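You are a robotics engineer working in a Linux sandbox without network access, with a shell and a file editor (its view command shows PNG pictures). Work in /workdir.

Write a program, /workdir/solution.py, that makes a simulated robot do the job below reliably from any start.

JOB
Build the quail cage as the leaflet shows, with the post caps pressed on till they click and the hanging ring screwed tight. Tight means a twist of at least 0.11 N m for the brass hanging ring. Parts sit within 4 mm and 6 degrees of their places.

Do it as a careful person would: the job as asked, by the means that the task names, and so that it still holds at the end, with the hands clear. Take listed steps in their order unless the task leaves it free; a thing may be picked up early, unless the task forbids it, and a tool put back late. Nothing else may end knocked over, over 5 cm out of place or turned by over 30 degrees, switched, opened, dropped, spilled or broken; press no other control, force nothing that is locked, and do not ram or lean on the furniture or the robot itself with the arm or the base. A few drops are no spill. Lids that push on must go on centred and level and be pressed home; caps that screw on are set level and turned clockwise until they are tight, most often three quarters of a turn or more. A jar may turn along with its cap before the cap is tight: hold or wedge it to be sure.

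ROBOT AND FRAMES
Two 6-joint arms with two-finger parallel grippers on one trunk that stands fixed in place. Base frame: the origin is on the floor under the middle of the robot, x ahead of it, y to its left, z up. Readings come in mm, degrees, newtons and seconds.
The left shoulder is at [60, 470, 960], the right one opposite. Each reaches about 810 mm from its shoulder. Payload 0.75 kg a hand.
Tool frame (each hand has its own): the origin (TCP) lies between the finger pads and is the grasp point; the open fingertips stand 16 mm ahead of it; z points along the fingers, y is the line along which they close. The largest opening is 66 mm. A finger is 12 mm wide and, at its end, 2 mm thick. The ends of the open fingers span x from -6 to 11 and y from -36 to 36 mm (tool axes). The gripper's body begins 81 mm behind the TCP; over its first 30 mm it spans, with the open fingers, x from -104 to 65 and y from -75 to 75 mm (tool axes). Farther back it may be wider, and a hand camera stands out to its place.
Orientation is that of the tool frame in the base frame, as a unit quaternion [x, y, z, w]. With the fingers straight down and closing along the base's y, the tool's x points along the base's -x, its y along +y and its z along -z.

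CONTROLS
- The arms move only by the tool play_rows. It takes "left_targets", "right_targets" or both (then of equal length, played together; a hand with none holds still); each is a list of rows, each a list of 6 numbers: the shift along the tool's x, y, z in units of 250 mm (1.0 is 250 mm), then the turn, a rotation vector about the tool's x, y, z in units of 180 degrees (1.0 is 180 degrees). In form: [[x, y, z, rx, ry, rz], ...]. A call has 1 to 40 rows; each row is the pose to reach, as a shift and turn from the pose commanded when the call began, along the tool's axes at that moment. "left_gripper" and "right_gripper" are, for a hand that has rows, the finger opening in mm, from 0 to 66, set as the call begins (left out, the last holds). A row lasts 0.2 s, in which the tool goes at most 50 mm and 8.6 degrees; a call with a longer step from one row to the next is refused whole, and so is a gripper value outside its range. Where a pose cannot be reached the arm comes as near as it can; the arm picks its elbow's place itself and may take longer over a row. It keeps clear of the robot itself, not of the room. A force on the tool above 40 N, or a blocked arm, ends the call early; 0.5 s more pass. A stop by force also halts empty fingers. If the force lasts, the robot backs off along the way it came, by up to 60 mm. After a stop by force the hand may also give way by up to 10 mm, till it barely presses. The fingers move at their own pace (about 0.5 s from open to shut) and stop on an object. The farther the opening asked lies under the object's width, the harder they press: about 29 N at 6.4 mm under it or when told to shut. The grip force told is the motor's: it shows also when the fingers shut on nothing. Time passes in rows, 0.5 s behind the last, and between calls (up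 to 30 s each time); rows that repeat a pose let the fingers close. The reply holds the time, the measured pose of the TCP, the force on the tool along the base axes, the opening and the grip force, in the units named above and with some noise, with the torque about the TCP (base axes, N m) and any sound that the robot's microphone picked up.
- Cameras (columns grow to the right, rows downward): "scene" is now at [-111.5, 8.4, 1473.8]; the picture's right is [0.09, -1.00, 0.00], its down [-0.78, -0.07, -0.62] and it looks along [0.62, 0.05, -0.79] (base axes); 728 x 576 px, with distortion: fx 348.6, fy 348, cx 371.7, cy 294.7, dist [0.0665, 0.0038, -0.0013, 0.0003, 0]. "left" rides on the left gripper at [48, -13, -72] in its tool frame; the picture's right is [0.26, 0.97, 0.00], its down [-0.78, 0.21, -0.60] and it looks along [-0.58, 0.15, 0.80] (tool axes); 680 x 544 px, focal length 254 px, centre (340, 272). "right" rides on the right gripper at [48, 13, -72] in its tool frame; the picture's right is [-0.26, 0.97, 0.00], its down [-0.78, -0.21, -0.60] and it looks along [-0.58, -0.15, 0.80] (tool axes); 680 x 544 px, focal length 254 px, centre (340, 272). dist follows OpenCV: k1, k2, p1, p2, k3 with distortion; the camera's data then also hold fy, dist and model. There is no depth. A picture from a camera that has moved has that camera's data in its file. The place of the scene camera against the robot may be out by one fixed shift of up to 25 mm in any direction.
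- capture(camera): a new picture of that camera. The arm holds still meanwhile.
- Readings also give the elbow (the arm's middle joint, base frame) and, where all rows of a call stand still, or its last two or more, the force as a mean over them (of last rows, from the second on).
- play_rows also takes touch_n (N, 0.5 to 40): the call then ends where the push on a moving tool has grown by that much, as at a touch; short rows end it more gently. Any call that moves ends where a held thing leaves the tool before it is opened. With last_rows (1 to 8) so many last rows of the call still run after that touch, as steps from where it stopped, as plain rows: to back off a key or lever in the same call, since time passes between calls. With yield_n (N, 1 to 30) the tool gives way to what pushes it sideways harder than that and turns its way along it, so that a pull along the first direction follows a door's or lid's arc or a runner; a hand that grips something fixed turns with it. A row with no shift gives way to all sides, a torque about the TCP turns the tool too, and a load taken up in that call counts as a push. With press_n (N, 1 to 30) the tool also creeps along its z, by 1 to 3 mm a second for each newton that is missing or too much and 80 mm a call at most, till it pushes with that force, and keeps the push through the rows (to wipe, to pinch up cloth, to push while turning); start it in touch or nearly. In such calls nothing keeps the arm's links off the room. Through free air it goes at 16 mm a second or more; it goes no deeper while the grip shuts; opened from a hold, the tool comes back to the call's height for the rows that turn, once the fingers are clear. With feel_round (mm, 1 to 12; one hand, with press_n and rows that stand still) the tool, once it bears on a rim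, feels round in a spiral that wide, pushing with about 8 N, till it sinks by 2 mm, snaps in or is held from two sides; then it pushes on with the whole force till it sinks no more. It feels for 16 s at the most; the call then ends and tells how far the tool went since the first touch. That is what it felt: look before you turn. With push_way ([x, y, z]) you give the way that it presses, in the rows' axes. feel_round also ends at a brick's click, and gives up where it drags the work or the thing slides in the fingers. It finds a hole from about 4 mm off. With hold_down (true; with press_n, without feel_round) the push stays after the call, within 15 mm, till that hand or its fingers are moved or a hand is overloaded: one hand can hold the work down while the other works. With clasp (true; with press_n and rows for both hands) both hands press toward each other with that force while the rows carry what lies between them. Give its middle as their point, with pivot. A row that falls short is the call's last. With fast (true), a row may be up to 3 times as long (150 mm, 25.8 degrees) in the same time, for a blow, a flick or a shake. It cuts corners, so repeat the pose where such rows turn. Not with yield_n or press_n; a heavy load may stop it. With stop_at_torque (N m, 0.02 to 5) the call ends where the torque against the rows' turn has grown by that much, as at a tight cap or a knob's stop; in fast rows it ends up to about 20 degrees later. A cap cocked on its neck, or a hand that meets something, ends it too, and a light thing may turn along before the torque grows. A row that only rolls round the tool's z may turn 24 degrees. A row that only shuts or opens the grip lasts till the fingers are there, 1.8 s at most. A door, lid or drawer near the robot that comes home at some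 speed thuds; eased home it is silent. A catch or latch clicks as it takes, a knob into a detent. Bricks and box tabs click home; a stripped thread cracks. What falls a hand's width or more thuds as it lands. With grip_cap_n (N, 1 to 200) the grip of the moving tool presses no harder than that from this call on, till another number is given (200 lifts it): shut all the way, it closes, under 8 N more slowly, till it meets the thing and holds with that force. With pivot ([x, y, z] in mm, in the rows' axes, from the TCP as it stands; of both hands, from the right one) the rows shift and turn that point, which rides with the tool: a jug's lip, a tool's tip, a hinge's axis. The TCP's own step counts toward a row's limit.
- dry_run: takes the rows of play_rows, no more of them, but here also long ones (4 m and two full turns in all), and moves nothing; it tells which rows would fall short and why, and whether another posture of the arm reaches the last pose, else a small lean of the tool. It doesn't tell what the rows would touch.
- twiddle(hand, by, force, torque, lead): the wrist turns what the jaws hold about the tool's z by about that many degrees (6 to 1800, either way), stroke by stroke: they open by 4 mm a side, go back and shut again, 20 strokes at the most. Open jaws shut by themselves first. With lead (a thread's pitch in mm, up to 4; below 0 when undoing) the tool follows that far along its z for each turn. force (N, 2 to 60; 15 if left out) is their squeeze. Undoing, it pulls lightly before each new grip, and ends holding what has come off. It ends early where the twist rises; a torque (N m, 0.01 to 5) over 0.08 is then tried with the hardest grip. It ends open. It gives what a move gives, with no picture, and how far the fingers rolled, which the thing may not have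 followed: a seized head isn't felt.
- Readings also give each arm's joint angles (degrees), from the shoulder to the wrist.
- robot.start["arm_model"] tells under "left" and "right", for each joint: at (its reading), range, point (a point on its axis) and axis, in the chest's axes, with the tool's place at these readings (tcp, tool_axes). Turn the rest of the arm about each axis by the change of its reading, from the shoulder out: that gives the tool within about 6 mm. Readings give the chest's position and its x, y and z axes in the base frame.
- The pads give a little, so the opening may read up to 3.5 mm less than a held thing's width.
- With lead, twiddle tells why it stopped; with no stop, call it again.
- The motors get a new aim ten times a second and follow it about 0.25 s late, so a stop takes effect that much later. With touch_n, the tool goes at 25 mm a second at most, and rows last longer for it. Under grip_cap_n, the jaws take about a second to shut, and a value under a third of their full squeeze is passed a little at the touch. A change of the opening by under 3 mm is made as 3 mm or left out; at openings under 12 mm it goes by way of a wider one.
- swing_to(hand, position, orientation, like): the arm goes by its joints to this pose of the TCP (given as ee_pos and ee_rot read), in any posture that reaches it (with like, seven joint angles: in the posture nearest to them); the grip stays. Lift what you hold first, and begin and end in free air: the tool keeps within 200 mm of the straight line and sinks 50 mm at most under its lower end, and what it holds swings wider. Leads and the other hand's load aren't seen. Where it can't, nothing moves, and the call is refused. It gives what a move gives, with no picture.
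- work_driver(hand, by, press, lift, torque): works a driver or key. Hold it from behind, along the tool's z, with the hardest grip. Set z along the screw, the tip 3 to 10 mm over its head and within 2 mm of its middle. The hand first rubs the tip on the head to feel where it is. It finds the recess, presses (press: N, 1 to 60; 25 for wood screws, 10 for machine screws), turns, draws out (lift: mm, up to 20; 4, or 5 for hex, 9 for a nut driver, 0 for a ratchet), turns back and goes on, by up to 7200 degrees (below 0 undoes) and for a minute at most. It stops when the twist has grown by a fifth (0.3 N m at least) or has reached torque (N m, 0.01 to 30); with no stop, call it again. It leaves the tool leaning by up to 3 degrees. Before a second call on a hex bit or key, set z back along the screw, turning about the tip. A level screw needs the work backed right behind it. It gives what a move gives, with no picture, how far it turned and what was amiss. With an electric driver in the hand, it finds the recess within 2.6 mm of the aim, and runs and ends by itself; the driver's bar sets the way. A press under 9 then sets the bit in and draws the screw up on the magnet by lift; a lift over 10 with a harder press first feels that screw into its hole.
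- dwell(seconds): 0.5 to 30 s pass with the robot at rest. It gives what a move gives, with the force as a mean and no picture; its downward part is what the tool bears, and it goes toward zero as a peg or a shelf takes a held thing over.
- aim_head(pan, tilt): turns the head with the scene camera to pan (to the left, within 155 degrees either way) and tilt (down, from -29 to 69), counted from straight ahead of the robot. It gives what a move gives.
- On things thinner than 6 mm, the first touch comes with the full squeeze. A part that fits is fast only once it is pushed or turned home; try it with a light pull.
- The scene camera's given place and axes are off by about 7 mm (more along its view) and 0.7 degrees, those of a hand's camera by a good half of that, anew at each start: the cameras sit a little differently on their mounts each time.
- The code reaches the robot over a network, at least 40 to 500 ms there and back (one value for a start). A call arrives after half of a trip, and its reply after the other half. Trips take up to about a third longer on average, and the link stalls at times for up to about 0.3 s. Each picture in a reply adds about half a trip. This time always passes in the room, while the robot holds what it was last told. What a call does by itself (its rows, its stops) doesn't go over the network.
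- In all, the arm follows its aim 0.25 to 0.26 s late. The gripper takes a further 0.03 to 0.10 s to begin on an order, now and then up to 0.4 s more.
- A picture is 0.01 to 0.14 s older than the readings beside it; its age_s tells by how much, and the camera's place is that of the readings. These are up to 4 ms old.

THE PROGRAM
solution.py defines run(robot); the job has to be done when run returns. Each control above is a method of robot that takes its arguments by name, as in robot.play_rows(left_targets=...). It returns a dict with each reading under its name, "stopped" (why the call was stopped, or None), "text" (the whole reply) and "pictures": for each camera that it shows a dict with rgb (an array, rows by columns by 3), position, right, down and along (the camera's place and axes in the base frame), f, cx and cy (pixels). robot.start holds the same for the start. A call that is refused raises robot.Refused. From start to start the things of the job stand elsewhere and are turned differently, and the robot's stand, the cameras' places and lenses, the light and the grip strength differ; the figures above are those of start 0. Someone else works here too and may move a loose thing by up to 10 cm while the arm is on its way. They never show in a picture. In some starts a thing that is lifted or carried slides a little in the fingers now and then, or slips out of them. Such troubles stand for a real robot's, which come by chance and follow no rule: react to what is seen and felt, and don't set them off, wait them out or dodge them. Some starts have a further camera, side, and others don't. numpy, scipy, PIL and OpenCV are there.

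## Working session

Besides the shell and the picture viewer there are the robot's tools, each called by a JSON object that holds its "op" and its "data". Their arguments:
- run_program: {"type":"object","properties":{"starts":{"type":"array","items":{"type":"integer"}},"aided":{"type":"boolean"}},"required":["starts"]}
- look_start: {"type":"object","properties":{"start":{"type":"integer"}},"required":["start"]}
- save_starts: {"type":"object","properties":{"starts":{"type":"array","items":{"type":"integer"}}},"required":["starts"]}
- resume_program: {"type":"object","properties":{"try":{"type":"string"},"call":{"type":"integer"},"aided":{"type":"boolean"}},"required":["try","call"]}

Start 0 reads:
clock: 0.0
left_ee_pos: [377.3, 306.2, 1012.7]
left_ee_rot: [0.001, 1.0, 0.003, -0.003]
left_force: [-0.1, -0.2, 0.7]
left_wrist_torque: [-0.04, 0.03, -0.06]
left_opening: 66.1
left_finger_force: 0.0
left_joint angles: [27.4, 0.6, 0.0, 98.4, -0.1, 81.5, 27.3]
left_elbow: [116.0, 440.8, 1259.0]
right_ee_pos: [370.7, -658.8, 1026.4]
right_ee_rot: [0.0, 1.0, 0.009, -0.015]
right_force: [-0.2, -0.4, 0.3]
right_wrist_torque: [0.01, 0.02, -0.02]
right_opening: 66.1
right_finger_force: 0.2
right_joint angles: [-31.3, 2.4, 0.0, 93.6, 0.0, 86.1, -31.3]
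right_elbow: [122.1, -506.9, 1257.1]
chest position: [0.0, -0.1, 959.9]
chest axes: [[1.0, 0.0, 0.0], [0.0, 1.0, 0.0], [0.0, 0.0, 1.0]]
head pan, tilt: [5.0, 51.7]
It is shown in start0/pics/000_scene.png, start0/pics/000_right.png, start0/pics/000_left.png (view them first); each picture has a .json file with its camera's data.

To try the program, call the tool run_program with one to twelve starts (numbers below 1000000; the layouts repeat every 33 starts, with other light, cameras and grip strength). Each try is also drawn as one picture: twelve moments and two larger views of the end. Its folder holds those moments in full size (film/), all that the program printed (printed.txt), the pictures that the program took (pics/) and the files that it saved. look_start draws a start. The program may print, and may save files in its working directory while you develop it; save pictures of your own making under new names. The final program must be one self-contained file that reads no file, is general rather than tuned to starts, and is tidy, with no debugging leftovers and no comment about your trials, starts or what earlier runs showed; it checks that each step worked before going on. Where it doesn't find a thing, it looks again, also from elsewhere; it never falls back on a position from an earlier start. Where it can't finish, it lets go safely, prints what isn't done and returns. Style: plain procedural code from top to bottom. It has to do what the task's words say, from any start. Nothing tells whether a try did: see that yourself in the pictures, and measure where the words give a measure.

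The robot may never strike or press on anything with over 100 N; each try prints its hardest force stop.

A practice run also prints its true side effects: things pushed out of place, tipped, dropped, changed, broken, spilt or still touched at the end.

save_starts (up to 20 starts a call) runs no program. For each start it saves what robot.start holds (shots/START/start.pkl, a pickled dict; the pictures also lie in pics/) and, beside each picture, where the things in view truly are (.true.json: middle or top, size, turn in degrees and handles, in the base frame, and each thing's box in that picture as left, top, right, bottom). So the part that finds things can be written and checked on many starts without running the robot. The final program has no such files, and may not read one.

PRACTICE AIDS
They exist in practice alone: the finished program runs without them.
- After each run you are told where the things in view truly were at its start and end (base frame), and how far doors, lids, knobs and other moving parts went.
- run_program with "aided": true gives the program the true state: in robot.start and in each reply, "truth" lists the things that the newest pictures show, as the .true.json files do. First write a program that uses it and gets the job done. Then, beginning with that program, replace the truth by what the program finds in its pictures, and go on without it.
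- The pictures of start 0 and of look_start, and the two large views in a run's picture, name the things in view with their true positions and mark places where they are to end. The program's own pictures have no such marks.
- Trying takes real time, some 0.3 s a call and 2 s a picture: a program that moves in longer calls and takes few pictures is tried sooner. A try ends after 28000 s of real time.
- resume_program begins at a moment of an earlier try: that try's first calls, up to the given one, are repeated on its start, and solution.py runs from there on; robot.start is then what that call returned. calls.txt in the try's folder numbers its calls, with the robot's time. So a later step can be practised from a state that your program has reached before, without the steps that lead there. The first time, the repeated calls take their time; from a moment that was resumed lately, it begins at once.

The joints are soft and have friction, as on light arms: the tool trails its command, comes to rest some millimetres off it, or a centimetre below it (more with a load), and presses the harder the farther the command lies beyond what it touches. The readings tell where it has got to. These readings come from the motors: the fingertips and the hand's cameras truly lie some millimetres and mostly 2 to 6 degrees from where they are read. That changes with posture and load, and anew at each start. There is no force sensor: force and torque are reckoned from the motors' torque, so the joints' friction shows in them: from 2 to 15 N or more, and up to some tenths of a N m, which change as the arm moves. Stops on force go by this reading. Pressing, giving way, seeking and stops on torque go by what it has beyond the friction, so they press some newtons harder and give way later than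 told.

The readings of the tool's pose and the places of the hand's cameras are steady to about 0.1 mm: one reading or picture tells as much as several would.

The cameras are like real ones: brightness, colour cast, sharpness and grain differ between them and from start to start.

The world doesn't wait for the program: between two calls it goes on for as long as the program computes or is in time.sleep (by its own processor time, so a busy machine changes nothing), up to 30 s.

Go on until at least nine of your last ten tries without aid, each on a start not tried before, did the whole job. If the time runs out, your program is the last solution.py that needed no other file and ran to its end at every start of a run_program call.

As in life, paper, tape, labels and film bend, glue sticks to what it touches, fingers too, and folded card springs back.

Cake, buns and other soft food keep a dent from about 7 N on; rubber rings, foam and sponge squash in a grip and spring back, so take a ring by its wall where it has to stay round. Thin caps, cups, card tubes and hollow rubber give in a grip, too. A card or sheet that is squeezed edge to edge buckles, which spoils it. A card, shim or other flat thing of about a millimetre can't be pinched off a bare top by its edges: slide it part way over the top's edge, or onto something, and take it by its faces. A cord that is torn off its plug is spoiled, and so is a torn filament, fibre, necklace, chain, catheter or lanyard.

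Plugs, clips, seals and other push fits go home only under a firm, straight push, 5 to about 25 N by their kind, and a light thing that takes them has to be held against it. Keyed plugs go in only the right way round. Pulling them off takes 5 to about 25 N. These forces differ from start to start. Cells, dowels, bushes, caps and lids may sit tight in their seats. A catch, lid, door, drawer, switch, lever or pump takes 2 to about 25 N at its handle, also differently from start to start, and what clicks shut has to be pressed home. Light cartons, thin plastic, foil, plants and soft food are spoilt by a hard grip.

```bash
cd /workdir; ls -laR . | head -60; cat start0/pics/*.json; nproc; free -g; python3 -c "import cv2, scipy, numpy; print(cv2.__version__, scipy.__version__, numpy.__version__)"
```

```text
.:
total 16
drwxr-xr-x  4 agent agent 4096 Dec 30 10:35 .
drwxr-xr-x 22 root  root  4096 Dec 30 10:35 ..
drwxr-xr-x  2 agent agent 4096 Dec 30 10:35 pics
drwxr-xr-x  3 agent agent 4096 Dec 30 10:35 start0

./pics:
total 8
drwxr-xr-x 2 agent agent 4096 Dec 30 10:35 .
drwxr-xr-x 4 agent agent 4096 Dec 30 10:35 ..

./start0:
total 12
drwxr-xr-x 3 agent agent 4096 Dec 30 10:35 .
drwxr-xr-x 4 agent agent 4096 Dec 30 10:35 ..
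drwxr-xr-x 2 agent agent 4096 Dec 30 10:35 pics

./start0/pics:
total 1508
drwxr-xr-x 2 agent agent   4096 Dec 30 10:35 .
drwxr-xr-x 3 agent agent   4096 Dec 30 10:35 ..
-rw-r--r-- 1 agent agent    195 Jan  1  1970 000_left.json
-rw-r--r-- 1 agent agent 571738 Jan  1  1970 000_left.png
-rw-r--r-- 1 agent agent    197 Jan  1  1970 000_right.json
-rw-r--r-- 1 agent agent 472476 Jan  1  1970 000_right.png
-rw-r--r-- 1 agent agent    272 Jan  1  1970 000_scene.json
-rw-r--r-- 1 agent agent 473709 Jan  1  1970 000_scene.png
{"position": [329.7, 293.7, 1085.3], "right": [-0.2529, 0.9675, 0.0077], "down": [0.7802, 0.1993, 0.5929], "along": [0.5721, 0.156, -0.8052], "f": 254.4, "cx": 340.0, "cy": 272.0, "age_s": 0.092}{"position": [324.8, -647.2, 1100.9], "right": [0.2576, 0.9662, 0.0096], "down": [0.7928, -0.217, 0.5697], "along": [0.5525, -0.1391, -0.8219], "f": 254.4, "cx": 340.0, "cy": 272.0, "age_s": 0.102}{"position": [-111.5, 8.4, 1473.8], "right": [0.0867, -0.9962, 0.0], "down": [-0.7822, -0.0681, -0.6193], "along": [0.617, 0.0537, -0.7851], "f": 348.6, "cx": 371.7, "cy": 294.7, "fy": 348.0, "dist": [0.0665, 0.0038, -0.0013, 0.0003, 0], "model": "radial", "age_s": 0.089}2
               total        used        free      shared  buff/cache   available
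Mem:               3           0           3           0           0           3
Swap:              0           0           0
4.12.0 1.16.1 2.3.5
```

View /workdir/start0/pics/000_scene.png

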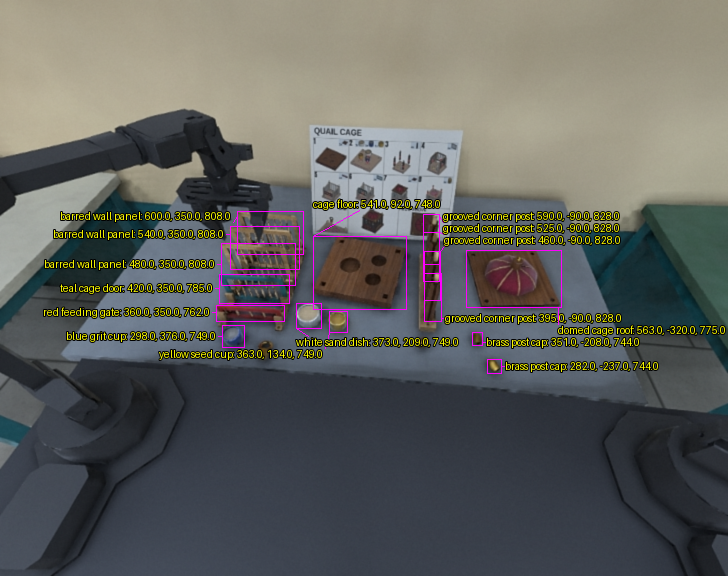

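View /workdir/start0/pics/000_right.png

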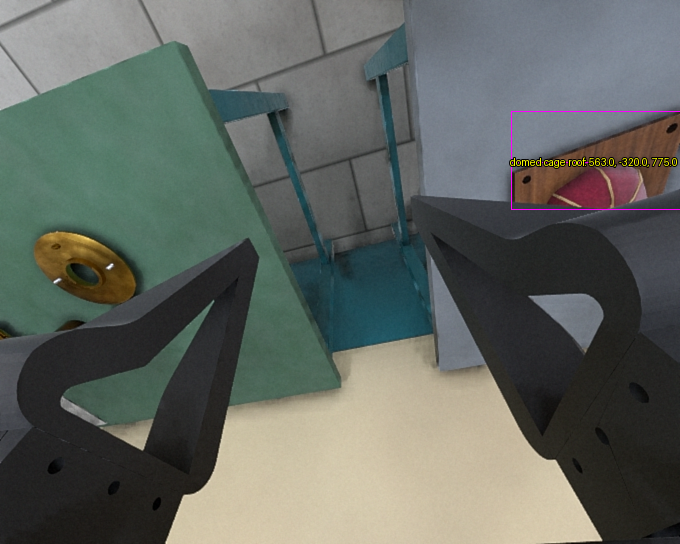

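View /workdir/start0/pics/000_left.png

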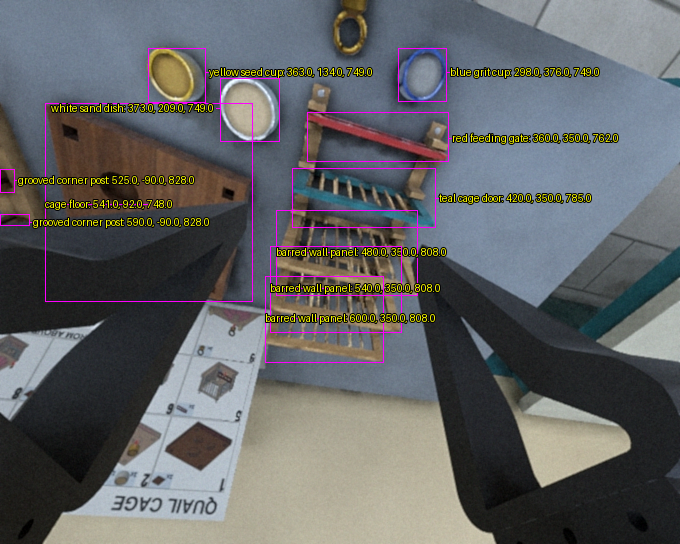

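{"op": "save_starts", "data": {"starts": [0,1,2,3,4,5,6,7,8,9,10,11,12,13,14,15,16,17,18,19]}}

```text
shots/0: start.pkl, pics/000_scene.true.json, pics/000_right.true.json, pics/000_left.true.json
shots/1: start.pkl, pics/000_scene.true.json, pics/000_right.true.json, pics/000_left.true.json
shots/2: start.pkl, pics/000_scene.true.json, pics/000_right.true.json, pics/000_left.true.json
shots/3: start.pkl, pics/000_scene.true.json, pics/000_right.true.json, pics/000_left.true.json
shots/4: start.pkl, pics/000_scene.true.json, pics/000_right.true.json, pics/000_left.true.json, pics/000_side.true.json
shots/5: start.pkl, pics/000_scene.true.json, pics/000_right.true.json, pics/000_left.true.json
shots/6: start.pkl, pics/000_scene.true.json, pics/000_right.true.json, pics/000_left.true.json
shots/7: start.pkl, pics/000_scene.true.json, pics/000_right.true.json, pics/000_left.true.json
shots/8: start.pkl, pics/000_scene.true.json, pics/000_right.true.json, pics/000_left.true.json
shots/9: start.pkl, pics/000_scene.true.json, pics/000_right.true.json, pics/000_left.true.json
shots/10: start.pkl, pics/000_scene.true.json, pics/000_right.true.json, pics/000_left.true.json
shots/11: start.pkl, pics/000_scene.true.json, pics/000_right.true.json, pics/000_left.true.json, pics/000_side.true.json
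shots/12: start.pkl, pics/000_scene.true.json, pics/000_right.true.json, pics/000_left.true.json
shots/13: start.pkl, pics/000_scene.true.json, pics/000_right.true.json, pics/000_left.true.json
shots/14: start.pkl, pics/000_scene.true.json, pics/000_right.true.json, pics/000_left.true.json
shots/15: start.pkl, pics/000_scene.true.json, pics/000_right.true.json, pics/000_left.true.json, pics/000_side.true.json
shots/16: start.pkl, pics/000_scene.true.json, pics/000_right.true.json, pics/000_left.true.json
shots/17: start.pkl, pics/000_scene.true.json, pics/000_right.true.json, pics/000_left.true.json
shots/18: start.pkl, pics/000_scene.true.json, pics/000_right.true.json, pics/000_left.true.json
shots/19: start.pkl, pics/000_scene.true.json, pics/000_right.true.json, pics/000_left.true.json
```

{"op": "look_start", "data": {"start": 1}}

```text
clock: 0.0
left_ee_pos: [330.6, 126.9, 1003.8]
left_ee_rot: [0.001, 1.0, 0.006, -0.004]
left_force: [-0.1, -0.4, 0.4]
left_wrist_torque: [0.02, -0.03, 0.0]
left_opening: 66.0
left_finger_force: 0.0
left_joint angles: [51.7, 16.3, 0.0, 79.1, 0.0, 85.6, 51.7]
left_elbow: [148.0, 358.8, 1230.9]
right_ee_pos: [308.1, -174.9, 1068.3]
right_ee_rot: [0.0, 1.0, -0.004, -0.003]
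right_force: [-0.8, 0.0, 0.1]
right_wrist_torque: [0.04, 0.0, 0.01]
right_opening: 66.0
right_finger_force: 0.0
right_joint angles: [49.9, 5.5, 0.0, 81.6, 0.1, 93.5, 49.8]
right_elbow: [117.0, -403.0, 1253.0]
chest position: [0.0, -0.1, 960.1]
chest axes: [[1.0, -0.0002, 0.0], [0.0002, 1.0, 0.0], [0.0, 0.0, 1.0]]
head pan, tilt: [-0.3, 45.7]
pictures: runs/002_start1/pics/000_scene.png, runs/002_start1/pics/000_right.png, runs/002_start1/pics/000_left.png
```

```bash
cd /workdir; ls; python3 -c "import torch" ; python3 -c "import sklearn"; python3 -c "import matplotlib; print(matplotlib.__version__)"; pip list 2>/dev/null; which gcc g++ cc
```

```text
pics
runs
shots
start0Traceback (most recent call last):
  File "<string>", line 1, in <module>
    import torch
ModuleNotFoundError: No module named 'torch'
Traceback (most recent call last):
  File "<string>", line 1, in <module>
    import sklearn
ModuleNotFoundError: No module named 'sklearn'
Traceback (most recent call last):
  File "<string>", line 1, in <module>
    import matplotlib; print(matplotlib.__version__)
    ^^^^^^^^^^^^^^^^^
ModuleNotFoundError: No module named 'matplotlib'
which: no gcc in (/usr/local/sbin:/usr/local/bin:/usr/sbin:/usr/bin:/sbin:/bin)
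which: no g++ in (/usr/local/sbin:/usr/local/bin:/usr/sbin:/usr/bin:/sbin:/bin)
which: no cc in (/usr/local/sbin:/usr/local/bin:/usr/sbin:/usr/bin:/sbin:/bin)
```

```bash
cd /workdir; cat shots/0/pics/000_scene.true.json; echo; cat shots/0/pics/000_left.true.json; echo; python3 -c "
import pickle
d=pickle.load(open('shots/0/start.pkl','rb'))
for k,v in d.items():
    if k=='pictures':
        for c,p in v.items(): print(c,{a:(b.shape if a=='rgb' else b) for a,b in p.items()})
    else: print(k,repr(v))
"
```

```text
{"time_s": 0.0, "things": [{"name": "cage floor", "centre": [541.0, 92.0, 748.0], "size": [210.0, 210.0, 30.0], "yaw": -9.0, "tilt": 0, "foot_top_z": [733.0, 763.0], "box": [313, 236, 406, 309]}, {"name": "yellow seed cup", "centre": [363.0, 134.0, 749.0], "size": [42.0, 42.0, 32.0], "yaw": 20.0, "tilt": 0, "foot_top_z": [733.0, 765.0], "box": [329, 311, 347, 332]}, {"name": "blue grit cup", "centre": [298.0, 376.0, 749.0], "size": [42.0, 42.0, 32.0], "yaw": -2.0, "tilt": 0, "foot_top_z": [733.0, 765.0], "box": [222, 325, 244, 347]}, {"name": "white sand dish", "centre": [373.0, 209.0, 749.0], "size": [56.0, 56.0, 32.0], "yaw": 86.0, "tilt": 0, "foot_top_z": [733.0, 765.0], "box": [296, 303, 321, 328]}, {"name": "grooved corner post", "centre": [395.0, -90.0, 828.0], "size": [22.0, 22.0, 177.0], "yaw": -90.0, "tilt": 0, "foot_top_z": [739.0, 916.0], "box": [424, 273, 441, 321]}, {"name": "grooved corner post", "centre": [460.0, -90.0, 828.0], "size": [22.0, 22.0, 177.0], "yaw": -90.0, "tilt": 0, "foot_top_z": [739.0, 916.0], "box": [424, 251, 440, 300]}, {"name": "grooved corner post", "centre": [525.0, -90.0, 828.0], "size": [22.0, 22.0, 177.0], "yaw": -90.0, "tilt": 0, "foot_top_z": [739.0, 916.0], "box": [423, 232, 439, 281]}, {"name": "grooved corner post",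 "centre": [590.0, -90.0, 828.0], "size": [22.0, 22.0, 177.0], "yaw": -90.0, "tilt": 0, "foot_top_z": [739.0, 916.0], "box": [423, 214, 439, 264]}, {"name": "red feeding gate", "centre": [360.0, 350.0, 762.0], "size": [156.0, 6.0, 46.0], "yaw": -90.0, "tilt": 0, "foot_top_z": [739.0, 785.0], "box": [216, 305, 284, 321]}, {"name": "teal cage door", "centre": [420.0, 350.0, 785.0], "size": [156.0, 6.0, 92.0], "yaw": -90.0, "tilt": 0, "foot_top_z": [739.0, 831.0], "box": [219, 274, 289, 303]}, {"name": "barred wall panel", "centre": [480.0, 350.0, 808.0], "size": [156.0, 6.0, 139.0], "yaw": -90.0, "tilt": 0, "foot_top_z": [739.0, 878.0], "box": [221, 243, 295, 285]}, {"name": "barred wall panel", "centre": [540.0, 350.0, 808.0], "size": [156.0, 6.0, 139.0], "yaw": -90.0, "tilt": 0, "foot_top_z": [739.0, 878.0], "box": [230, 226, 299, 269]}, {"name": "barred wall panel", "centre": [600.0, 350.0, 808.0], "size": [156.0, 6.0, 139.0], "yaw": -90.0, "tilt": 0, "foot_top_z": [739.0, 878.0], "box": [237, 211, 303, 254]}, {"name": "domed cage roof", "centre": [563.0, -320.0, 775.0], "size": [200.0, 200.0, 84.0], "yaw": -174.0, "tilt": 0, "foot_top_z": [733.0, 817.0], "box": [466, 250, 561, 307]}, {"name": "brass post cap", "centre": [351.0, -208.0, 744.0], "size": [22.0, 22.0, 31.0], "yaw": -170.0, "tilt": 86, "foot_top_z": [732.0, 756.0], "box": [472, 332, 482, 345]}, {"name": "brass post cap", "centre": [282.0, -237.0, 744.0], "size": [22.0, 22.0, 31.0], "yaw": -149.0, "tilt": 86, "foot_top_z": [732.0, 756.0], "box": [487, 359, 501, 373]}]}
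{"time_s": 0.0, "things": [{"name": "cage floor", "centre": [541.0, 92.0, 748.0], "size": [210.0, 210.0, 30.0], "yaw": -9.0, "tilt": 0, "foot_top_z": [733.0, 763.0], "box": [45, 103, 252, 301]}, {"name": "yellow seed cup", "centre": [363.0, 134.0, 749.0], "size": [42.0, 42.0, 32.0], "yaw": 20.0, "tilt": 0, "foot_top_z": [733.0, 765.0], "box": [148, 48, 205, 102]}, {"name": "blue grit cup", "centre": [298.0, 376.0, 749.0], "size": [42.0, 42.0, 32.0], "yaw": -2.0, "tilt": 0, "foot_top_z": [733.0, 765.0], "box": [398, 48, 446, 101]}, {"name": "white sand dish", "centre": [373.0, 209.0, 749.0], "size": [56.0, 56.0, 32.0], "yaw": 86.0, "tilt": 0, "foot_top_z": [733.0, 765.0], "box": [220, 78, 279, 141]}, {"name": "grooved corner post", "centre": [395.0, -90.0, 828.0], "size": [22.0, 22.0, 177.0], "yaw": -90.0, "tilt": 0, "foot_top_z": [739.0, 916.0]}, {"name": "grooved corner post", "centre": [460.0, -90.0, 828.0], "size": [22.0, 22.0, 177.0], "yaw": -90.0, "tilt": 0, "foot_top_z": [739.0, 916.0]}, {"name": "grooved corner post", "centre": [525.0, -90.0, 828.0], "size": [22.0, 22.0, 177.0], "yaw": -90.0, "tilt": 0, "foot_top_z": [739.0, 916.0], "box": [0, 169, 14, 192]}, {"name": "grooved corner post", "centre": [590.0, -90.0, 828.0], "size": [22.0, 22.0, 177.0], "yaw": -90.0, "tilt": 0, "foot_top_z": [739.0, 916.0], "box": [0, 214, 29, 225]}, {"name": "red feeding gate", "centre": [360.0, 350.0, 762.0], "size": [156.0, 6.0, 46.0], "yaw": -90.0, "tilt": 0, "foot_top_z": [739.0, 785.0], "box": [307, 112, 448, 161]}, {"name": "teal cage door", "centre": [420.0, 350.0, 785.0], "size": [156.0, 6.0, 92.0], "yaw": -90.0, "tilt": 0, "foot_top_z": [739.0, 831.0], "box": [292, 168, 435, 227]}, {"name": "barred wall panel", "centre": [480.0, 350.0, 808.0], "size": [156.0, 6.0, 139.0],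 "yaw": -90.0, "tilt": 0, "foot_top_z": [739.0, 878.0], "box": [276, 210, 417, 295]}, {"name": "barred wall panel", "centre": [540.0, 350.0, 808.0], "size": [156.0, 6.0, 139.0], "yaw": -90.0, "tilt": 0, "foot_top_z": [739.0, 878.0], "box": [270, 246, 401, 332]}, {"name": "barred wall panel", "centre": [600.0, 350.0, 808.0], "size": [156.0, 6.0, 139.0], "yaw": -90.0, "tilt": 0, "foot_top_z": [739.0, 878.0], "box": [265, 276, 383, 362]}, {"name": "domed cage roof", "centre": [563.0, -320.0, 775.0], "size": [200.0, 200.0, 84.0], "yaw": -174.0, "tilt": 0, "foot_top_z": [733.0, 817.0]}, {"name": "brass post cap", "centre": [351.0, -208.0, 744.0], "size": [22.0, 22.0, 31.0], "yaw": -170.0, "tilt": 86, "foot_top_z": [732.0, 756.0]}, {"name": "brass post cap", "centre": [282.0, -237.0, 744.0], "size": [22.0, 22.0, 31.0], "yaw": -149.0, "tilt": 86, "foot_top_z": [732.0, 756.0]}]}
stopped None
text 'clock: 0.0\nleft_ee_pos: [377.3, 306.2, 1012.7]\nleft_ee_rot: [0.001, 1.0, 0.003, -0.003]\nleft_force: [-0.1, -0.2, 0.7]\nleft_wrist_torque: [-0.04, 0.03, -0.06]\nleft_opening: 66.1\nleft_finger_force: 0.0\nleft_joint angles: [27.4, 0.6, 0.0, 98.4, -0.1, 81.5, 27.3]\nleft_elbow: [116.0, 440.8, 1259.0]\nright_ee_pos: [370.7, -658.8, 1026.4]\nright_ee_rot: [0.0, 1.0, 0.009, -0.015]\nright_force: [-0.2, -0.4, 0.3]\nright_wrist_torque: [0.01, 0.02, -0.02]\nright_opening: 66.1\nright_finger_force: 0.2\nright_joint angles: [-31.3, 2.4, 0.0, 93.6, 0.0, 86.1, -31.3]\nright_elbow: [122.1, -506.9, 1257.1]\nchest position: [0.0, -0.1, 959.9]\nchest axes: [[1.0, 0.0, 0.0], [0.0, 1.0, 0.0], [0.0, 0.0, 1.0]]\nhead pan, tilt: [5.0, 51.7]'
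clock 0.0
left_ee_pos [377.3, 306.2, 1012.7]
left_ee_rot [0.001, 1.0, 0.003, -0.003]
left_force [-0.1, -0.2, 0.7]
left_wrist_torque [-0.04, 0.03, -0.06]
left_opening 66.1
left_finger_force 0.0
left_joint angles [27.4, 0.6, 0.0, 98.4, -0.1, 81.5, 27.3]
left_elbow [116.0, 440.8, 1259.0]
right_ee_pos [370.7, -658.8, 1026.4]
right_ee_rot [0.0, 1.0, 0.009, -0.015]
right_force [-0.2, -0.4, 0.3]
right_wrist_torque [0.01, 0.02, -0.02]
right_opening 66.1
right_finger_force 0.2
right_joint angles [-31.3, 2.4, 0.0, 93.6, 0.0, 86.1, -31.3]
right_elbow [122.1, -506.9, 1257.1]
chest position [0.0, -0.1, 959.9]
chest axes [[1.0, 0.0, 0.0], [0.0, 1.0, 0.0], [0.0, 0.0, 1.0]]
head pan, tilt [5.0, 51.7]
scene {'position': array([-111.5,    8.4, 1473.8]), 'right': array([ 0.0867, -0.9962,  0.    ]), 'down': array([-0.7822, -0.0681, -0.6193]), 'along': array([ 0.617 ,  0.0537, -0.7851]), 'f': 348.6, 'cx': 371.7, 'cy': 294.7, 'fy': 348.0, 'dist': array([ 0.0665,  0.0038, -0.0013,  0.0003,  0.    ]), 'model': 'radial', 'age_s': 0.089, 'rgb': (576, 728, 3)}
right {'position': array([ 324.8, -647.2, 1100.9]), 'right': array([0.2576, 0.9662, 0.0096]), 'down': array([ 0.7928, -0.217 ,  0.5697]), 'along': array([ 0.5525, -0.1391, -0.8219]), 'f': 254.4, 'cx': 340.0, 'cy': 272.0, 'age_s': 0.102, 'rgb': (544, 680, 3)}
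left {'position': array([ 329.7,  293.7, 1085.3]), 'right': array([-0.2529,  0.9675,  0.0077]), 'down': array([0.7802, 0.1993, 0.5929]), 'along': array([ 0.5721,  0.156 , -0.8052]), 'f': 254.4, 'cx': 340.0, 'cy': 272.0, 'age_s': 0.092, 'rgb': (544, 680, 3)}
arm_model {'left': {'at': [27.39, 0.57, 0.0, 98.45, -0.15, 81.51, 27.26], 'range': [[-175.0, 175.0], [-104.0, 70.0], [0.0, 0.0], [2.0, 178.0], [-175.0, 175.0], [-105.0, 126.0], [-175.0, 175.0]], 'point': [[60.0, 470.0, -48.0], [60.0, 470.0, 0.0], [60.0, 470.0, 0.0], [115.5, 441.2, 299.4], [290.9, 350.4, 268.0], [378.6, 305.0, 252.4], [377.9, 305.6, 147.6]], 'axis': [[0.0, 0.0, -1.0], [0.46, 0.8879, 0.0], [0.0, 0.0, 0.0], [0.46, 0.8879, 0.0], [-0.877, 0.4543, 0.1567], [0.4603, 0.8877, 0.0026], [0.0071, -0.0065, 1.0]], 'slides': [False, False, False, False, False, False, False], 'tcp': [377.3, 306.3, 52.6], 'tool_axes': [[-1.0, 0.0017, 0.0063], [0.0017, 1.0, 0.0065], [-0.0063, 0.0065, -1.0]]}, 'right': {'at': [-31.27, 2.42, 0.0, 93.56, -0.02, 86.06, -31.3], 'range': [[-175.0, 175.0], [-104.0, 70.0], [0.0, 0.0], [2.0, 178.0], [-175.0, 175.0], [-105.0, 126.0], [-175.0, 175.0]], 'point': [[60.0, -470.0, -48.1], [60.0, -470.0, 0.0], [60.0, -470.0, 0.0], [121.7, -507.5, 297.2], [291.7, -610.7, 276.4], [376.7, -662.3, 266.0], [373.5, -660.4, 161.3]], 'axis': [[0.0, 0.0, 1.0], [0.5191, 0.8547, 0.0], [0.0, 0.0, 0.0], [0.5191, 0.8547, 0.0], [0.8501, -0.5163, -0.1041], [0.5191, 0.8547, -0.0003], [-0.0305, 0.0181, -0.9994]], 'slides': [False, False, False, False, False, False, False], 'tcp': [370.7, -658.7, 66.4], 'tool_axes': [[-0.9996, 0.0001, 0.0297], [0.0006, 0.9998, 0.0181], [-0.0297, 0.0181, -0.9994]]}}
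```

View /workdir/runs/002_start1/pics/000_scene.png

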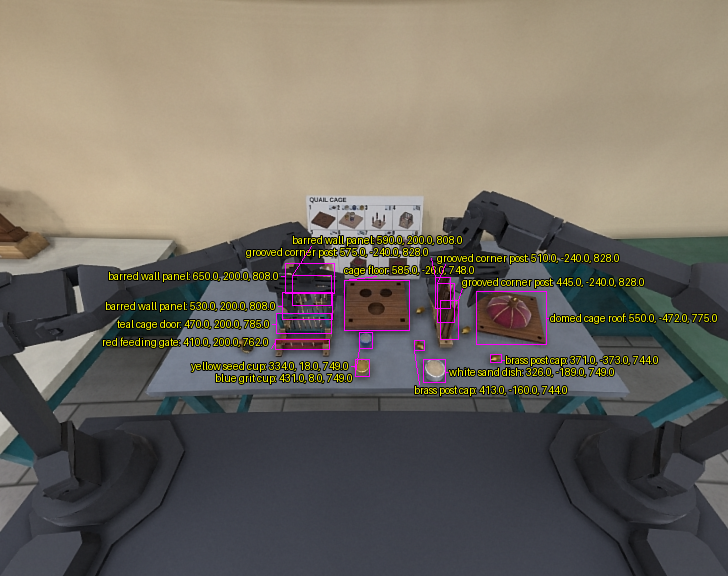

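```bash
cd /workdir; python3 -c "
import json,glob
for s in range(20):
    T={}
    for f in sorted(glob.glob(f'shots/{s}/pics/*.true.json')):
        for t in json.load(open(f))['things']:
            T[(t['name'],tuple(t['centre']))]=t
    print('== start',s)
    by={}
    for (n,c),t in T.items(): by.setdefault(n,[]).append(t)
    for n,l in by.items():
        print('  ',n, l[0]['size'], ' | '.join('%d,%d,%d y%d t%d'%(*t['centre'],t['yaw'],t['tilt']) for t in l))
" | head -150
```

```text
== start 0
   cage floor [210.0, 210.0, 30.0] 541,92,748 y-9 t0
   yellow seed cup [42.0, 42.0, 32.0] 363,134,749 y20 t0
   blue grit cup [42.0, 42.0, 32.0] 298,376,749 y-2 t0
   white sand dish [56.0, 56.0, 32.0] 373,209,749 y86 t0
   grooved corner post [22.0, 22.0, 177.0] 395,-90,828 y-90 t0 | 460,-90,828 y-90 t0 | 525,-90,828 y-90 t0 | 590,-90,828 y-90 t0
   red feeding gate [156.0, 6.0, 46.0] 360,350,762 y-90 t0
   teal cage door [156.0, 6.0, 92.0] 420,350,785 y-90 t0
   barred wall panel [156.0, 6.0, 139.0] 480,350,808 y-90 t0 | 540,350,808 y-90 t0 | 600,350,808 y-90 t0
   domed cage roof [200.0, 200.0, 84.0] 563,-320,775 y-174 t0
   brass post cap [22.0, 22.0, 31.0] 351,-208,744 y-170 t86 | 282,-237,744 y-149 t86
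== start 1
   cage floor [210.0, 210.0, 30.0] 585,-26,748 y90 t0
   yellow seed cup [42.0, 42.0, 32.0] 334,18,749 y-21 t0
   blue grit cup [42.0, 42.0, 32.0] 431,8,749 y43 t0
   white sand dish [56.0, 56.0, 32.0] 326,-189,749 y-24 t0
   grooved corner post [22.0, 22.0, 177.0] 445,-240,828 y-90 t0 | 510,-240,828 y-90 t0 | 575,-240,828 y-90 t0 | 640,-240,828 y-90 t0
   red feeding gate [156.0, 6.0, 46.0] 410,200,762 y-90 t0
   teal cage door [156.0, 6.0, 92.0] 470,200,785 y-90 t0
   barred wall panel [156.0, 6.0, 139.0] 530,200,808 y-90 t0 | 590,200,808 y-90 t0 | 650,200,808 y-90 t0
   domed cage roof [200.0, 200.0, 84.0] 550,-472,775 y76 t0
   brass post cap [22.0, 22.0, 31.0] 413,-160,744 y33 t86 | 371,-373,744 y-67 t86
== start 2
   cage floor [210.0, 210.0, 30.0] 562,17,748 y88 t0
   yellow seed cup [42.0, 42.0, 32.0] 388,94,749 y-115 t0
   blue grit cup [42.0, 42.0, 32.0] 307,-64,749 y-83 t0
   white sand dish [56.0, 56.0, 32.0] 377,7,749 y174 t0
   grooved corner post [22.0, 22.0, 177.0] 395,-190,828 y-90 t0 | 460,-190,828 y-90 t0 | 525,-190,828 y-90 t0 | 590,-190,828 y-90 t0
   red feeding gate [156.0, 6.0, 46.0] 360,250,762 y-90 t0
   teal cage door [156.0, 6.0, 92.0] 420,250,785 y-90 t0
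   barred wall panel [156.0, 6.0, 139.0] 480,250,808 y-90 t0 | 540,250,808 y-90 t0 | 600,250,808 y-90 t0
   domed cage roof [200.0, 200.0, 84.0] 519,-356,775 y171 t0
   brass post cap [22.0, 22.0, 31.0] 496,-126,744 y-37 t86 | 347,-126,744 y32 t86
== start 3
   cage floor [210.0, 210.0, 30.0] 515,16,748 y-82 t0
   yellow seed cup [42.0, 42.0, 32.0] 292,-135,749 y46 t0
   blue grit cup [42.0, 42.0, 32.0] 336,111,749 y-127 t0
   white sand dish [56.0, 56.0, 32.0] 342,-261,749 y-26 t0
   grooved corner post [22.0, 22.0, 177.0] 395,-190,828 y-90 t0 | 460,-190,828 y-90 t0 | 525,-190,828 y-90 t0 | 590,-190,828 y-90 t0
   red feeding gate [156.0, 6.0, 46.0] 360,250,762 y-90 t0
   teal cage door [156.0, 6.0, 92.0] 420,250,785 y-90 t0
   barred wall panel [156.0, 6.0, 139.0] 480,250,808 y-90 t0 | 540,250,808 y-90 t0 | 600,250,808 y-90 t0
   domed cage roof [200.0, 200.0, 84.0] 627,-439,775 y48 t0
   brass post cap [22.0, 22.0, 31.0] 442,-515,744 y164 t86 | 308,-57,744 y-90 t86
== start 4
   cage floor [210.0, 210.0, 30.0] 507,117,748 y9 t0
   yellow seed cup [42.0, 42.0, 32.0] 425,-190,749 y155 t0
   blue grit cup [42.0, 42.0, 32.0] 318,162,749 y-50 t0
   white sand dish [56.0, 56.0, 32.0] 297,-76,749 y43 t0
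   grooved corner post [22.0, 22.0, 177.0] 395,-90,828 y-90 t0 | 460,-90,828 y-90 t0 | 525,-90,828 y-90 t0 | 590,-90,828 y-90 t0
   red feeding gate [156.0, 6.0, 46.0] 360,350,762 y-90 t0
   teal cage door [156.0, 6.0, 92.0] 420,350,785 y-90 t0
   barred wall panel [156.0, 6.0, 139.0] 480,350,808 y-90 t0 | 540,350,808 y-90 t0 | 600,350,808 y-90 t0
   domed cage roof [200.0, 200.0, 84.0] 635,-317,775 y161 t0
   brass post cap [22.0, 22.0, 31.0] 233,44,744 y-5 t86 | 298,84,744 y80 t86
== start 5
   cage floor [210.0, 210.0, 30.0] 544,98,748 y60 t0
   yellow seed cup [42.0, 42.0, 32.0] 331,-195,749 y-29 t0
   blue grit cup [42.0, 42.0, 32.0] 292,203,749 y55 t0
   white sand dish [56.0, 56.0, 32.0] 327,43,749 y130 t0
   grooved corner post [22.0, 22.0, 177.0] 395,-90,828 y-90 t0 | 460,-90,828 y-90 t0 | 525,-90,828 y-90 t0 | 590,-90,828 y-90 t0
   red feeding gate [156.0, 6.0, 46.0] 360,350,762 y-90 t0
   teal cage door [156.0, 6.0, 92.0] 420,350,785 y-90 t0
   barred wall panel [156.0, 6.0, 139.0] 480,350,808 y-90 t0 | 540,350,808 y-90 t0 | 600,350,808 y-90 t0
   domed cage roof [200.0, 200.0, 84.0] 547,-357,775 y50 t0
   brass post cap [22.0, 22.0, 31.0] 281,-31,744 y-73 t86 | 360,-294,744 y-112 t86
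== start 6
   cage floor [210.0, 210.0, 30.0] 555,104,748 y-42 t0
   yellow seed cup [42.0, 42.0, 32.0] 293,-192,749 y74 t0
   blue grit cup [42.0, 42.0, 32.0] 349,186,749 y-172 t0
   white sand dish [56.0, 56.0, 32.0] 360,62,749 y-178 t0
   grooved corner post [22.0, 22.0, 177.0] 395,-90,828 y-90 t0 | 460,-90,828 y-90 t0 | 525,-90,828 y-90 t0 | 590,-90,828 y-90 t0
   red feeding gate [156.0, 6.0, 46.0] 360,350,762 y-90 t0
   teal cage door [156.0, 6.0, 92.0] 420,350,785 y-90 t0
   barred wall panel [156.0, 6.0, 139.0] 480,350,808 y-90 t0 | 540,350,808 y-90 t0 | 600,350,808 y-90 t0
   domed cage roof [200.0, 200.0, 84.0] 447,-352,775 y-171 t0
   brass post cap [22.0, 22.0, 31.0] 636,-244,744 y-45 t86 | 295,-107,744 y78 t86
== start 7
   cage floor [210.0, 210.0, 30.0] 613,96,748 y109 t0
   yellow seed cup [42.0, 42.0, 32.0] 355,68,749 y24 t0
   blue grit cup [42.0, 42.0, 32.0] 377,490,749 y118 t0
   white sand dish [56.0, 56.0, 32.0] 348,-128,749 y-36 t0
   grooved corner post [22.0, 22.0, 177.0] 445,-90,828 y-90 t0 | 510,-90,828 y-90 t0 | 575,-90,828 y-90 t0 | 640,-90,828 y-90 t0
   red feeding gate [156.0, 6.0, 46.0] 410,350,762 y-90 t0
   teal cage door [156.0, 6.0, 92.0] 470,350,785 y-90 t0
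   barred wall panel [156.0, 6.0, 139.0] 530,350,808 y-90 t0 | 590,350,808 y-90 t0 | 650,350,808 y-90 t0
   domed cage roof [200.0, 200.0, 84.0] 715,-297,775 y107 t0
   brass post cap [22.0, 22.0, 31.0] 408,143,744 y-9 t86 | 556,-219,744 y-58 t86
== start 8
   cage floor [210.0, 210.0, 30.0] 587,157,748 y24 t0
   yellow seed cup [42.0, 42.0, 32.0] 342,380,749 y-122 t0
   blue grit cup [42.0, 42.0, 32.0] 392,176,749 y151 t0
   white sand dish [56.0, 56.0, 32.0] 385,98,749 y10 t0
   grooved corner post [22.0, 22.0, 177.0] 445,-40,828 y-90 t0 | 510,-40,828 y-90 t0 | 575,-40,828 y-90 t0 | 640,-40,828 y-90 t0
   red feeding gate [156.0, 6.0, 46.0] 410,400,762 y-90 t0
   teal cage door [156.0, 6.0, 92.0] 470,400,785 y-90 t0
   barred wall panel [156.0, 6.0, 139.0] 530,400,808 y-90 t0 | 590,400,808 y-90 t0 | 650,400,808 y-90 t0
   domed cage roof [200.0, 200.0, 84.0] 581,-268,775 y-136 t0
   brass post cap [22.0, 22.0, 31.0] 324,-149,744 y-106 t86 | 388,-114,744 y17 t86
== start 9
   cage floor [210.0, 210.0, 30.0] 503,93,748 y-82 t0
   yellow seed cup [42.0, 42.0, 32.0] 295,339,749 y178 t0
   blue grit cup [42.0, 42.0, 32.0] 344,197,749 y180 t0
   white sand dish [56.0, 56.0, 32.0] 292,-29,749 y3 t0
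   grooved corner post [22.0, 22.0, 177.0] 395,-90,828 y-90 t0 | 460,-90,828 y-90 t0 | 525,-90,828 y-90 t0 | 590,-90,828 y-90 t0
   red feeding gate [156.0, 6.0, 46.0] 360,350,762 y-90 t0
   teal cage door [156.0, 6.0, 92.0] 420,350,785 y-90 t0
   barred wall panel [156.0, 6.0, 139.0] 480,350,808 y-90 t0 | 540,350,808 y-90 t0 | 600,350,808 y-90 t0
   domed cage roof [200.0, 200.0, 84.0] 680,-291,775 y-119 t0
   brass post cap [22.0, 22.0, 31.0] 389,-194,744 y135 t86 | 291,-259,744 y-50 t86
== start 10
   cage floor [210.0, 210.0, 30.0] 598,154,748 y-21 t0
   yellow seed cup [42.0, 42.0, 32.0] 371,215,749 y89 t0
   blue grit cup [42.0, 42.0, 32.0] 369,25,749 y157 t0
   white sand dish [56.0, 56.0, 32.0] 307,119,749 y-29 t0
   grooved corner post [22.0, 22.0, 177.0] 445,-40,828 y-90 t0 | 510,-40,828 y-90 t0 | 575,-40,828 y-90 t0 | 640,-40,828 y-90 t0
   red feeding gate [156.0, 6.0, 46.0] 410,400,762 y-90 t0
   teal cage door [156.0, 6.0, 92.0] 470,400,785 y-90 t0
   barred wall panel [156.0, 6.0, 139.0] 530,400,808 y-90 t0 | 590,400,808 y-90 t0 | 650,400,808 y-90 t0
   domed cage roof [200.0, 200.0, 84.0] 714,-214,775 y-50 t0
   brass post cap [22.0, 22.0, 31.0] 402,-117,744 y-69 t86 | 456,-203,744 y-82 t86
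== start 11
   cage floor [210.0, 210.0, 30.0] 556,118,748 y159 t0
   yellow seed cup [42.0, 42.0, 32.0] 343,162,749 y95 t0
   blue grit cup [42.0, 42.0, 32.0] 331,261,749 y-122 t0
   white sand dish [56.0, 56.0, 32.0] 308,21,749 y-17 t0
   grooved corner post [22.0, 22.0, 177.0] 395,-40,828 y-90 t0 | 460,-40,828 y-90 t0 | 525,-40,828 y-90 t0 | 590,-40,828 y-90 t0
   red feeding gate [156.0, 6.0, 46.0] 360,400,762 y-90 t0
   teal cage door [156.0, 6.0, 92.0] 420,400,785 y-90 t0
   barred wall panel [156.0, 6.0, 139.0] 480,400,808 y-90 t0 | 540,400,808 y-90 t0 | 600,400,808 y-90 t0
   domed cage roof [200.0, 200.0, 84.0] 582,-239,775 y-86 t0
   brass post cap [22.0, 22.0, 31.0] 676,-87,744 y117 t86 | 359,-273,744 y-106 t86
== start 12
   cage floor [210.0, 210.0, 30.0] 538,34,748 y151 t0
   yellow seed cup [42.0, 42.0, 32.0] 320,139,749 y180 t0
   blue grit cup [42.0, 42.0, 32.0] 298,54,749 y-133 t0
   white sand dish [56.0, 56.0, 32.0] 282,-102,749 y-84 t0
   grooved corner post [22.0, 22.0, 177.0] 395,-140,828 y-90 t0 | 460,-140,828 y-90 t0 | 525,-140,828 y-90 t0 | 590,-140,828 y-90 t0
   red feeding gate [156.0, 6.0, 46.0] 360,300,762 y-90 t0
   teal cage door [156.0, 6.0, 92.0] 420,300,785 y-90 t0
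   barred wall panel [156.0, 6.0, 139.0] 480,300,808 y-90 t0 | 540,300,808 y-90 t0 | 600,300,808 y-90 t0
   domed cage roof [200.0, 200.0, 84.0] 576,-324,775 y83 t0
   brass post cap [22.0, 22.0, 31.0] 356,-58,744 y121 t86 | 428,-326,744 y48 t86
== start 13
   cage floor [210.0, 210.0, 30.0] 559,28,748 y-123 t0
   yellow seed cup [42.0, 42.0, 32.0] 286,60,749 y-38 t0
   blue grit cup [42.0, 42.0, 32.0] 341,148,749 y-71 t0
   white sand dish [56.0, 56.0, 32.0] 356,-46,749 y54 t0
   grooved corner post [22.0, 22.0, 177.0] 395,-140,828 y-90 t0 | 460,-140,828 y-90 t0 | 525,-140,828 y-90 t0 | 590,-140,828 y-90 t0
   red feeding gate [156.0, 6.0, 46.0] 360,300,762 y-90 t0
```

```bash
cd /workdir; mkdir -p v; python3 -c "
import cv2,pickle,numpy as np
d=pickle.load(open('shots/0/start.pkl','rb'))
im=d['pictures']['scene']['rgb'][110:390,190:580,::-1]
cv2.imwrite('v/a.png',cv2.resize(im,None,fx=4,fy=4,interpolation=cv2.INTER_CUBIC))
"
```

```text
(no output)
```

View /workdir/v/a.png

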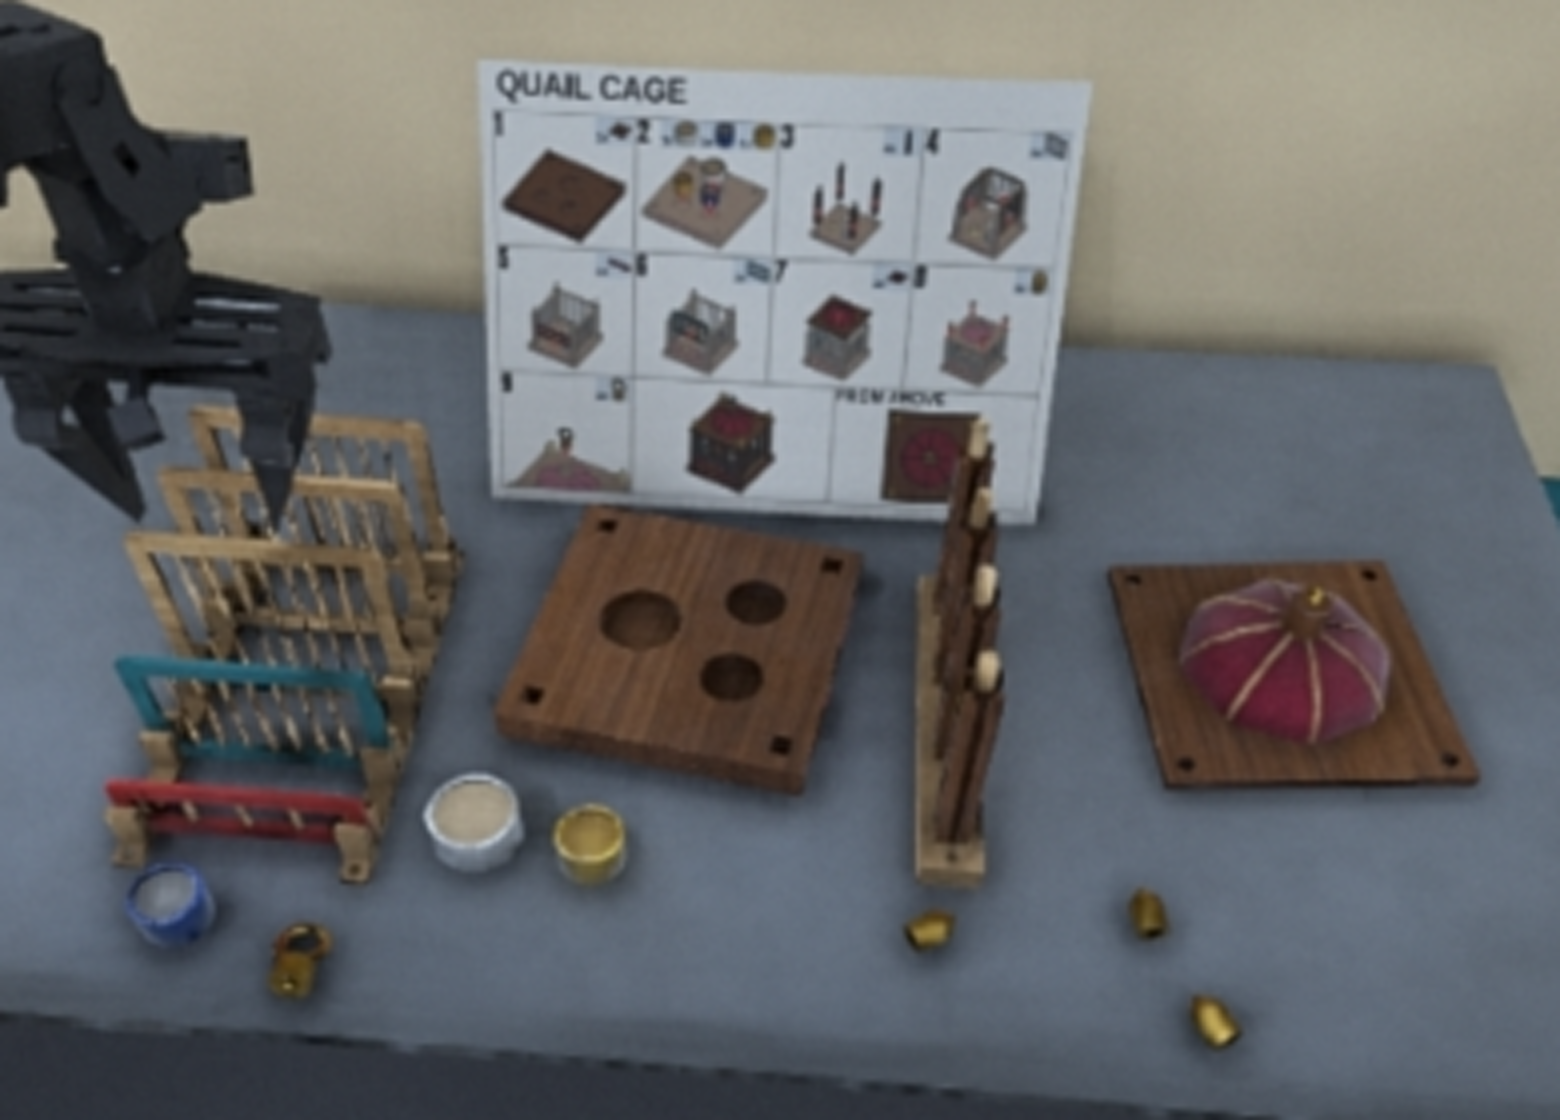

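{"op": "save_starts", "data": {"starts": [20,21,22,23,24,25,26,27,28,29,30,31,32]}}

```text
shots/20: start.pkl, pics/000_scene.true.json, pics/000_right.true.json, pics/000_left.true.json, pics/000_side.true.json
shots/21: start.pkl, pics/000_scene.true.json, pics/000_right.true.json, pics/000_left.true.json
shots/22: start.pkl, pics/000_scene.true.json, pics/000_right.true.json, pics/000_left.true.json
shots/23: start.pkl, pics/000_scene.true.json, pics/000_right.true.json, pics/000_left.true.json
shots/24: start.pkl, pics/000_scene.true.json, pics/000_right.true.json, pics/000_left.true.json
shots/25: start.pkl, pics/000_scene.true.json, pics/000_right.true.json, pics/000_left.true.json
shots/26: start.pkl, pics/000_scene.true.json, pics/000_right.true.json, pics/000_left.true.json
shots/27: start.pkl, pics/000_scene.true.json, pics/000_right.true.json, pics/000_left.true.json
shots/28: start.pkl, pics/000_scene.true.json, pics/000_right.true.json, pics/000_left.true.json
shots/29: start.pkl, pics/000_scene.true.json, pics/000_right.true.json, pics/000_left.true.json
shots/30: start.pkl, pics/000_scene.true.json, pics/000_right.true.json, pics/000_left.true.json
shots/31: start.pkl, pics/000_scene.true.json, pics/000_right.true.json, pics/000_left.true.json
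shots/32: start.pkl, pics/000_scene.true.json, pics/000_right.true.json, pics/000_left.true.json
```

```bash
cd /workdir; cat > mont.py <<'E'
import cv2,pickle,numpy as np,sys
def proj(p,P):
    d=np.array(P,float)-p['position']; x=d@p['right']/(d@p['along']); y=d@p['down']/(d@p['along'])
    return p['cx']+p['f']*x,p['cy']+p['f']*y
ims=[]
for s in map(int,sys.argv[1:]):
    p=pickle.load(open(f'shots/{s}/start.pkl','rb'))['pictures']['scene']
    u,v=proj(p,[500,30,760]); u=int(u);v=int(v)
    im=cv2.copyMakeBorder(p['rgb'][:,:,::-1],300,300,300,300,0)[v+300-150:v+300+125,u+300-230:u+300+230]
    im=cv2.resize(im,None,fx=1.4,fy=1.4,interpolation=cv2.INTER_CUBIC)
    cv2.putText(im,str(s),(5,25),0,0.9,(0,0,255),2); ims.append(im)
while len(ims)%3: ims.append(ims[0]*0)
cv2.imwrite('v/a.png',np.vstack([np.hstack(ims[i:i+3]) for i in range(0,len(ims),3)]))
E
python3 mont.py 1 2 3 4 5 6 7 8 9 10 11 12
```

```text
(no output)
```

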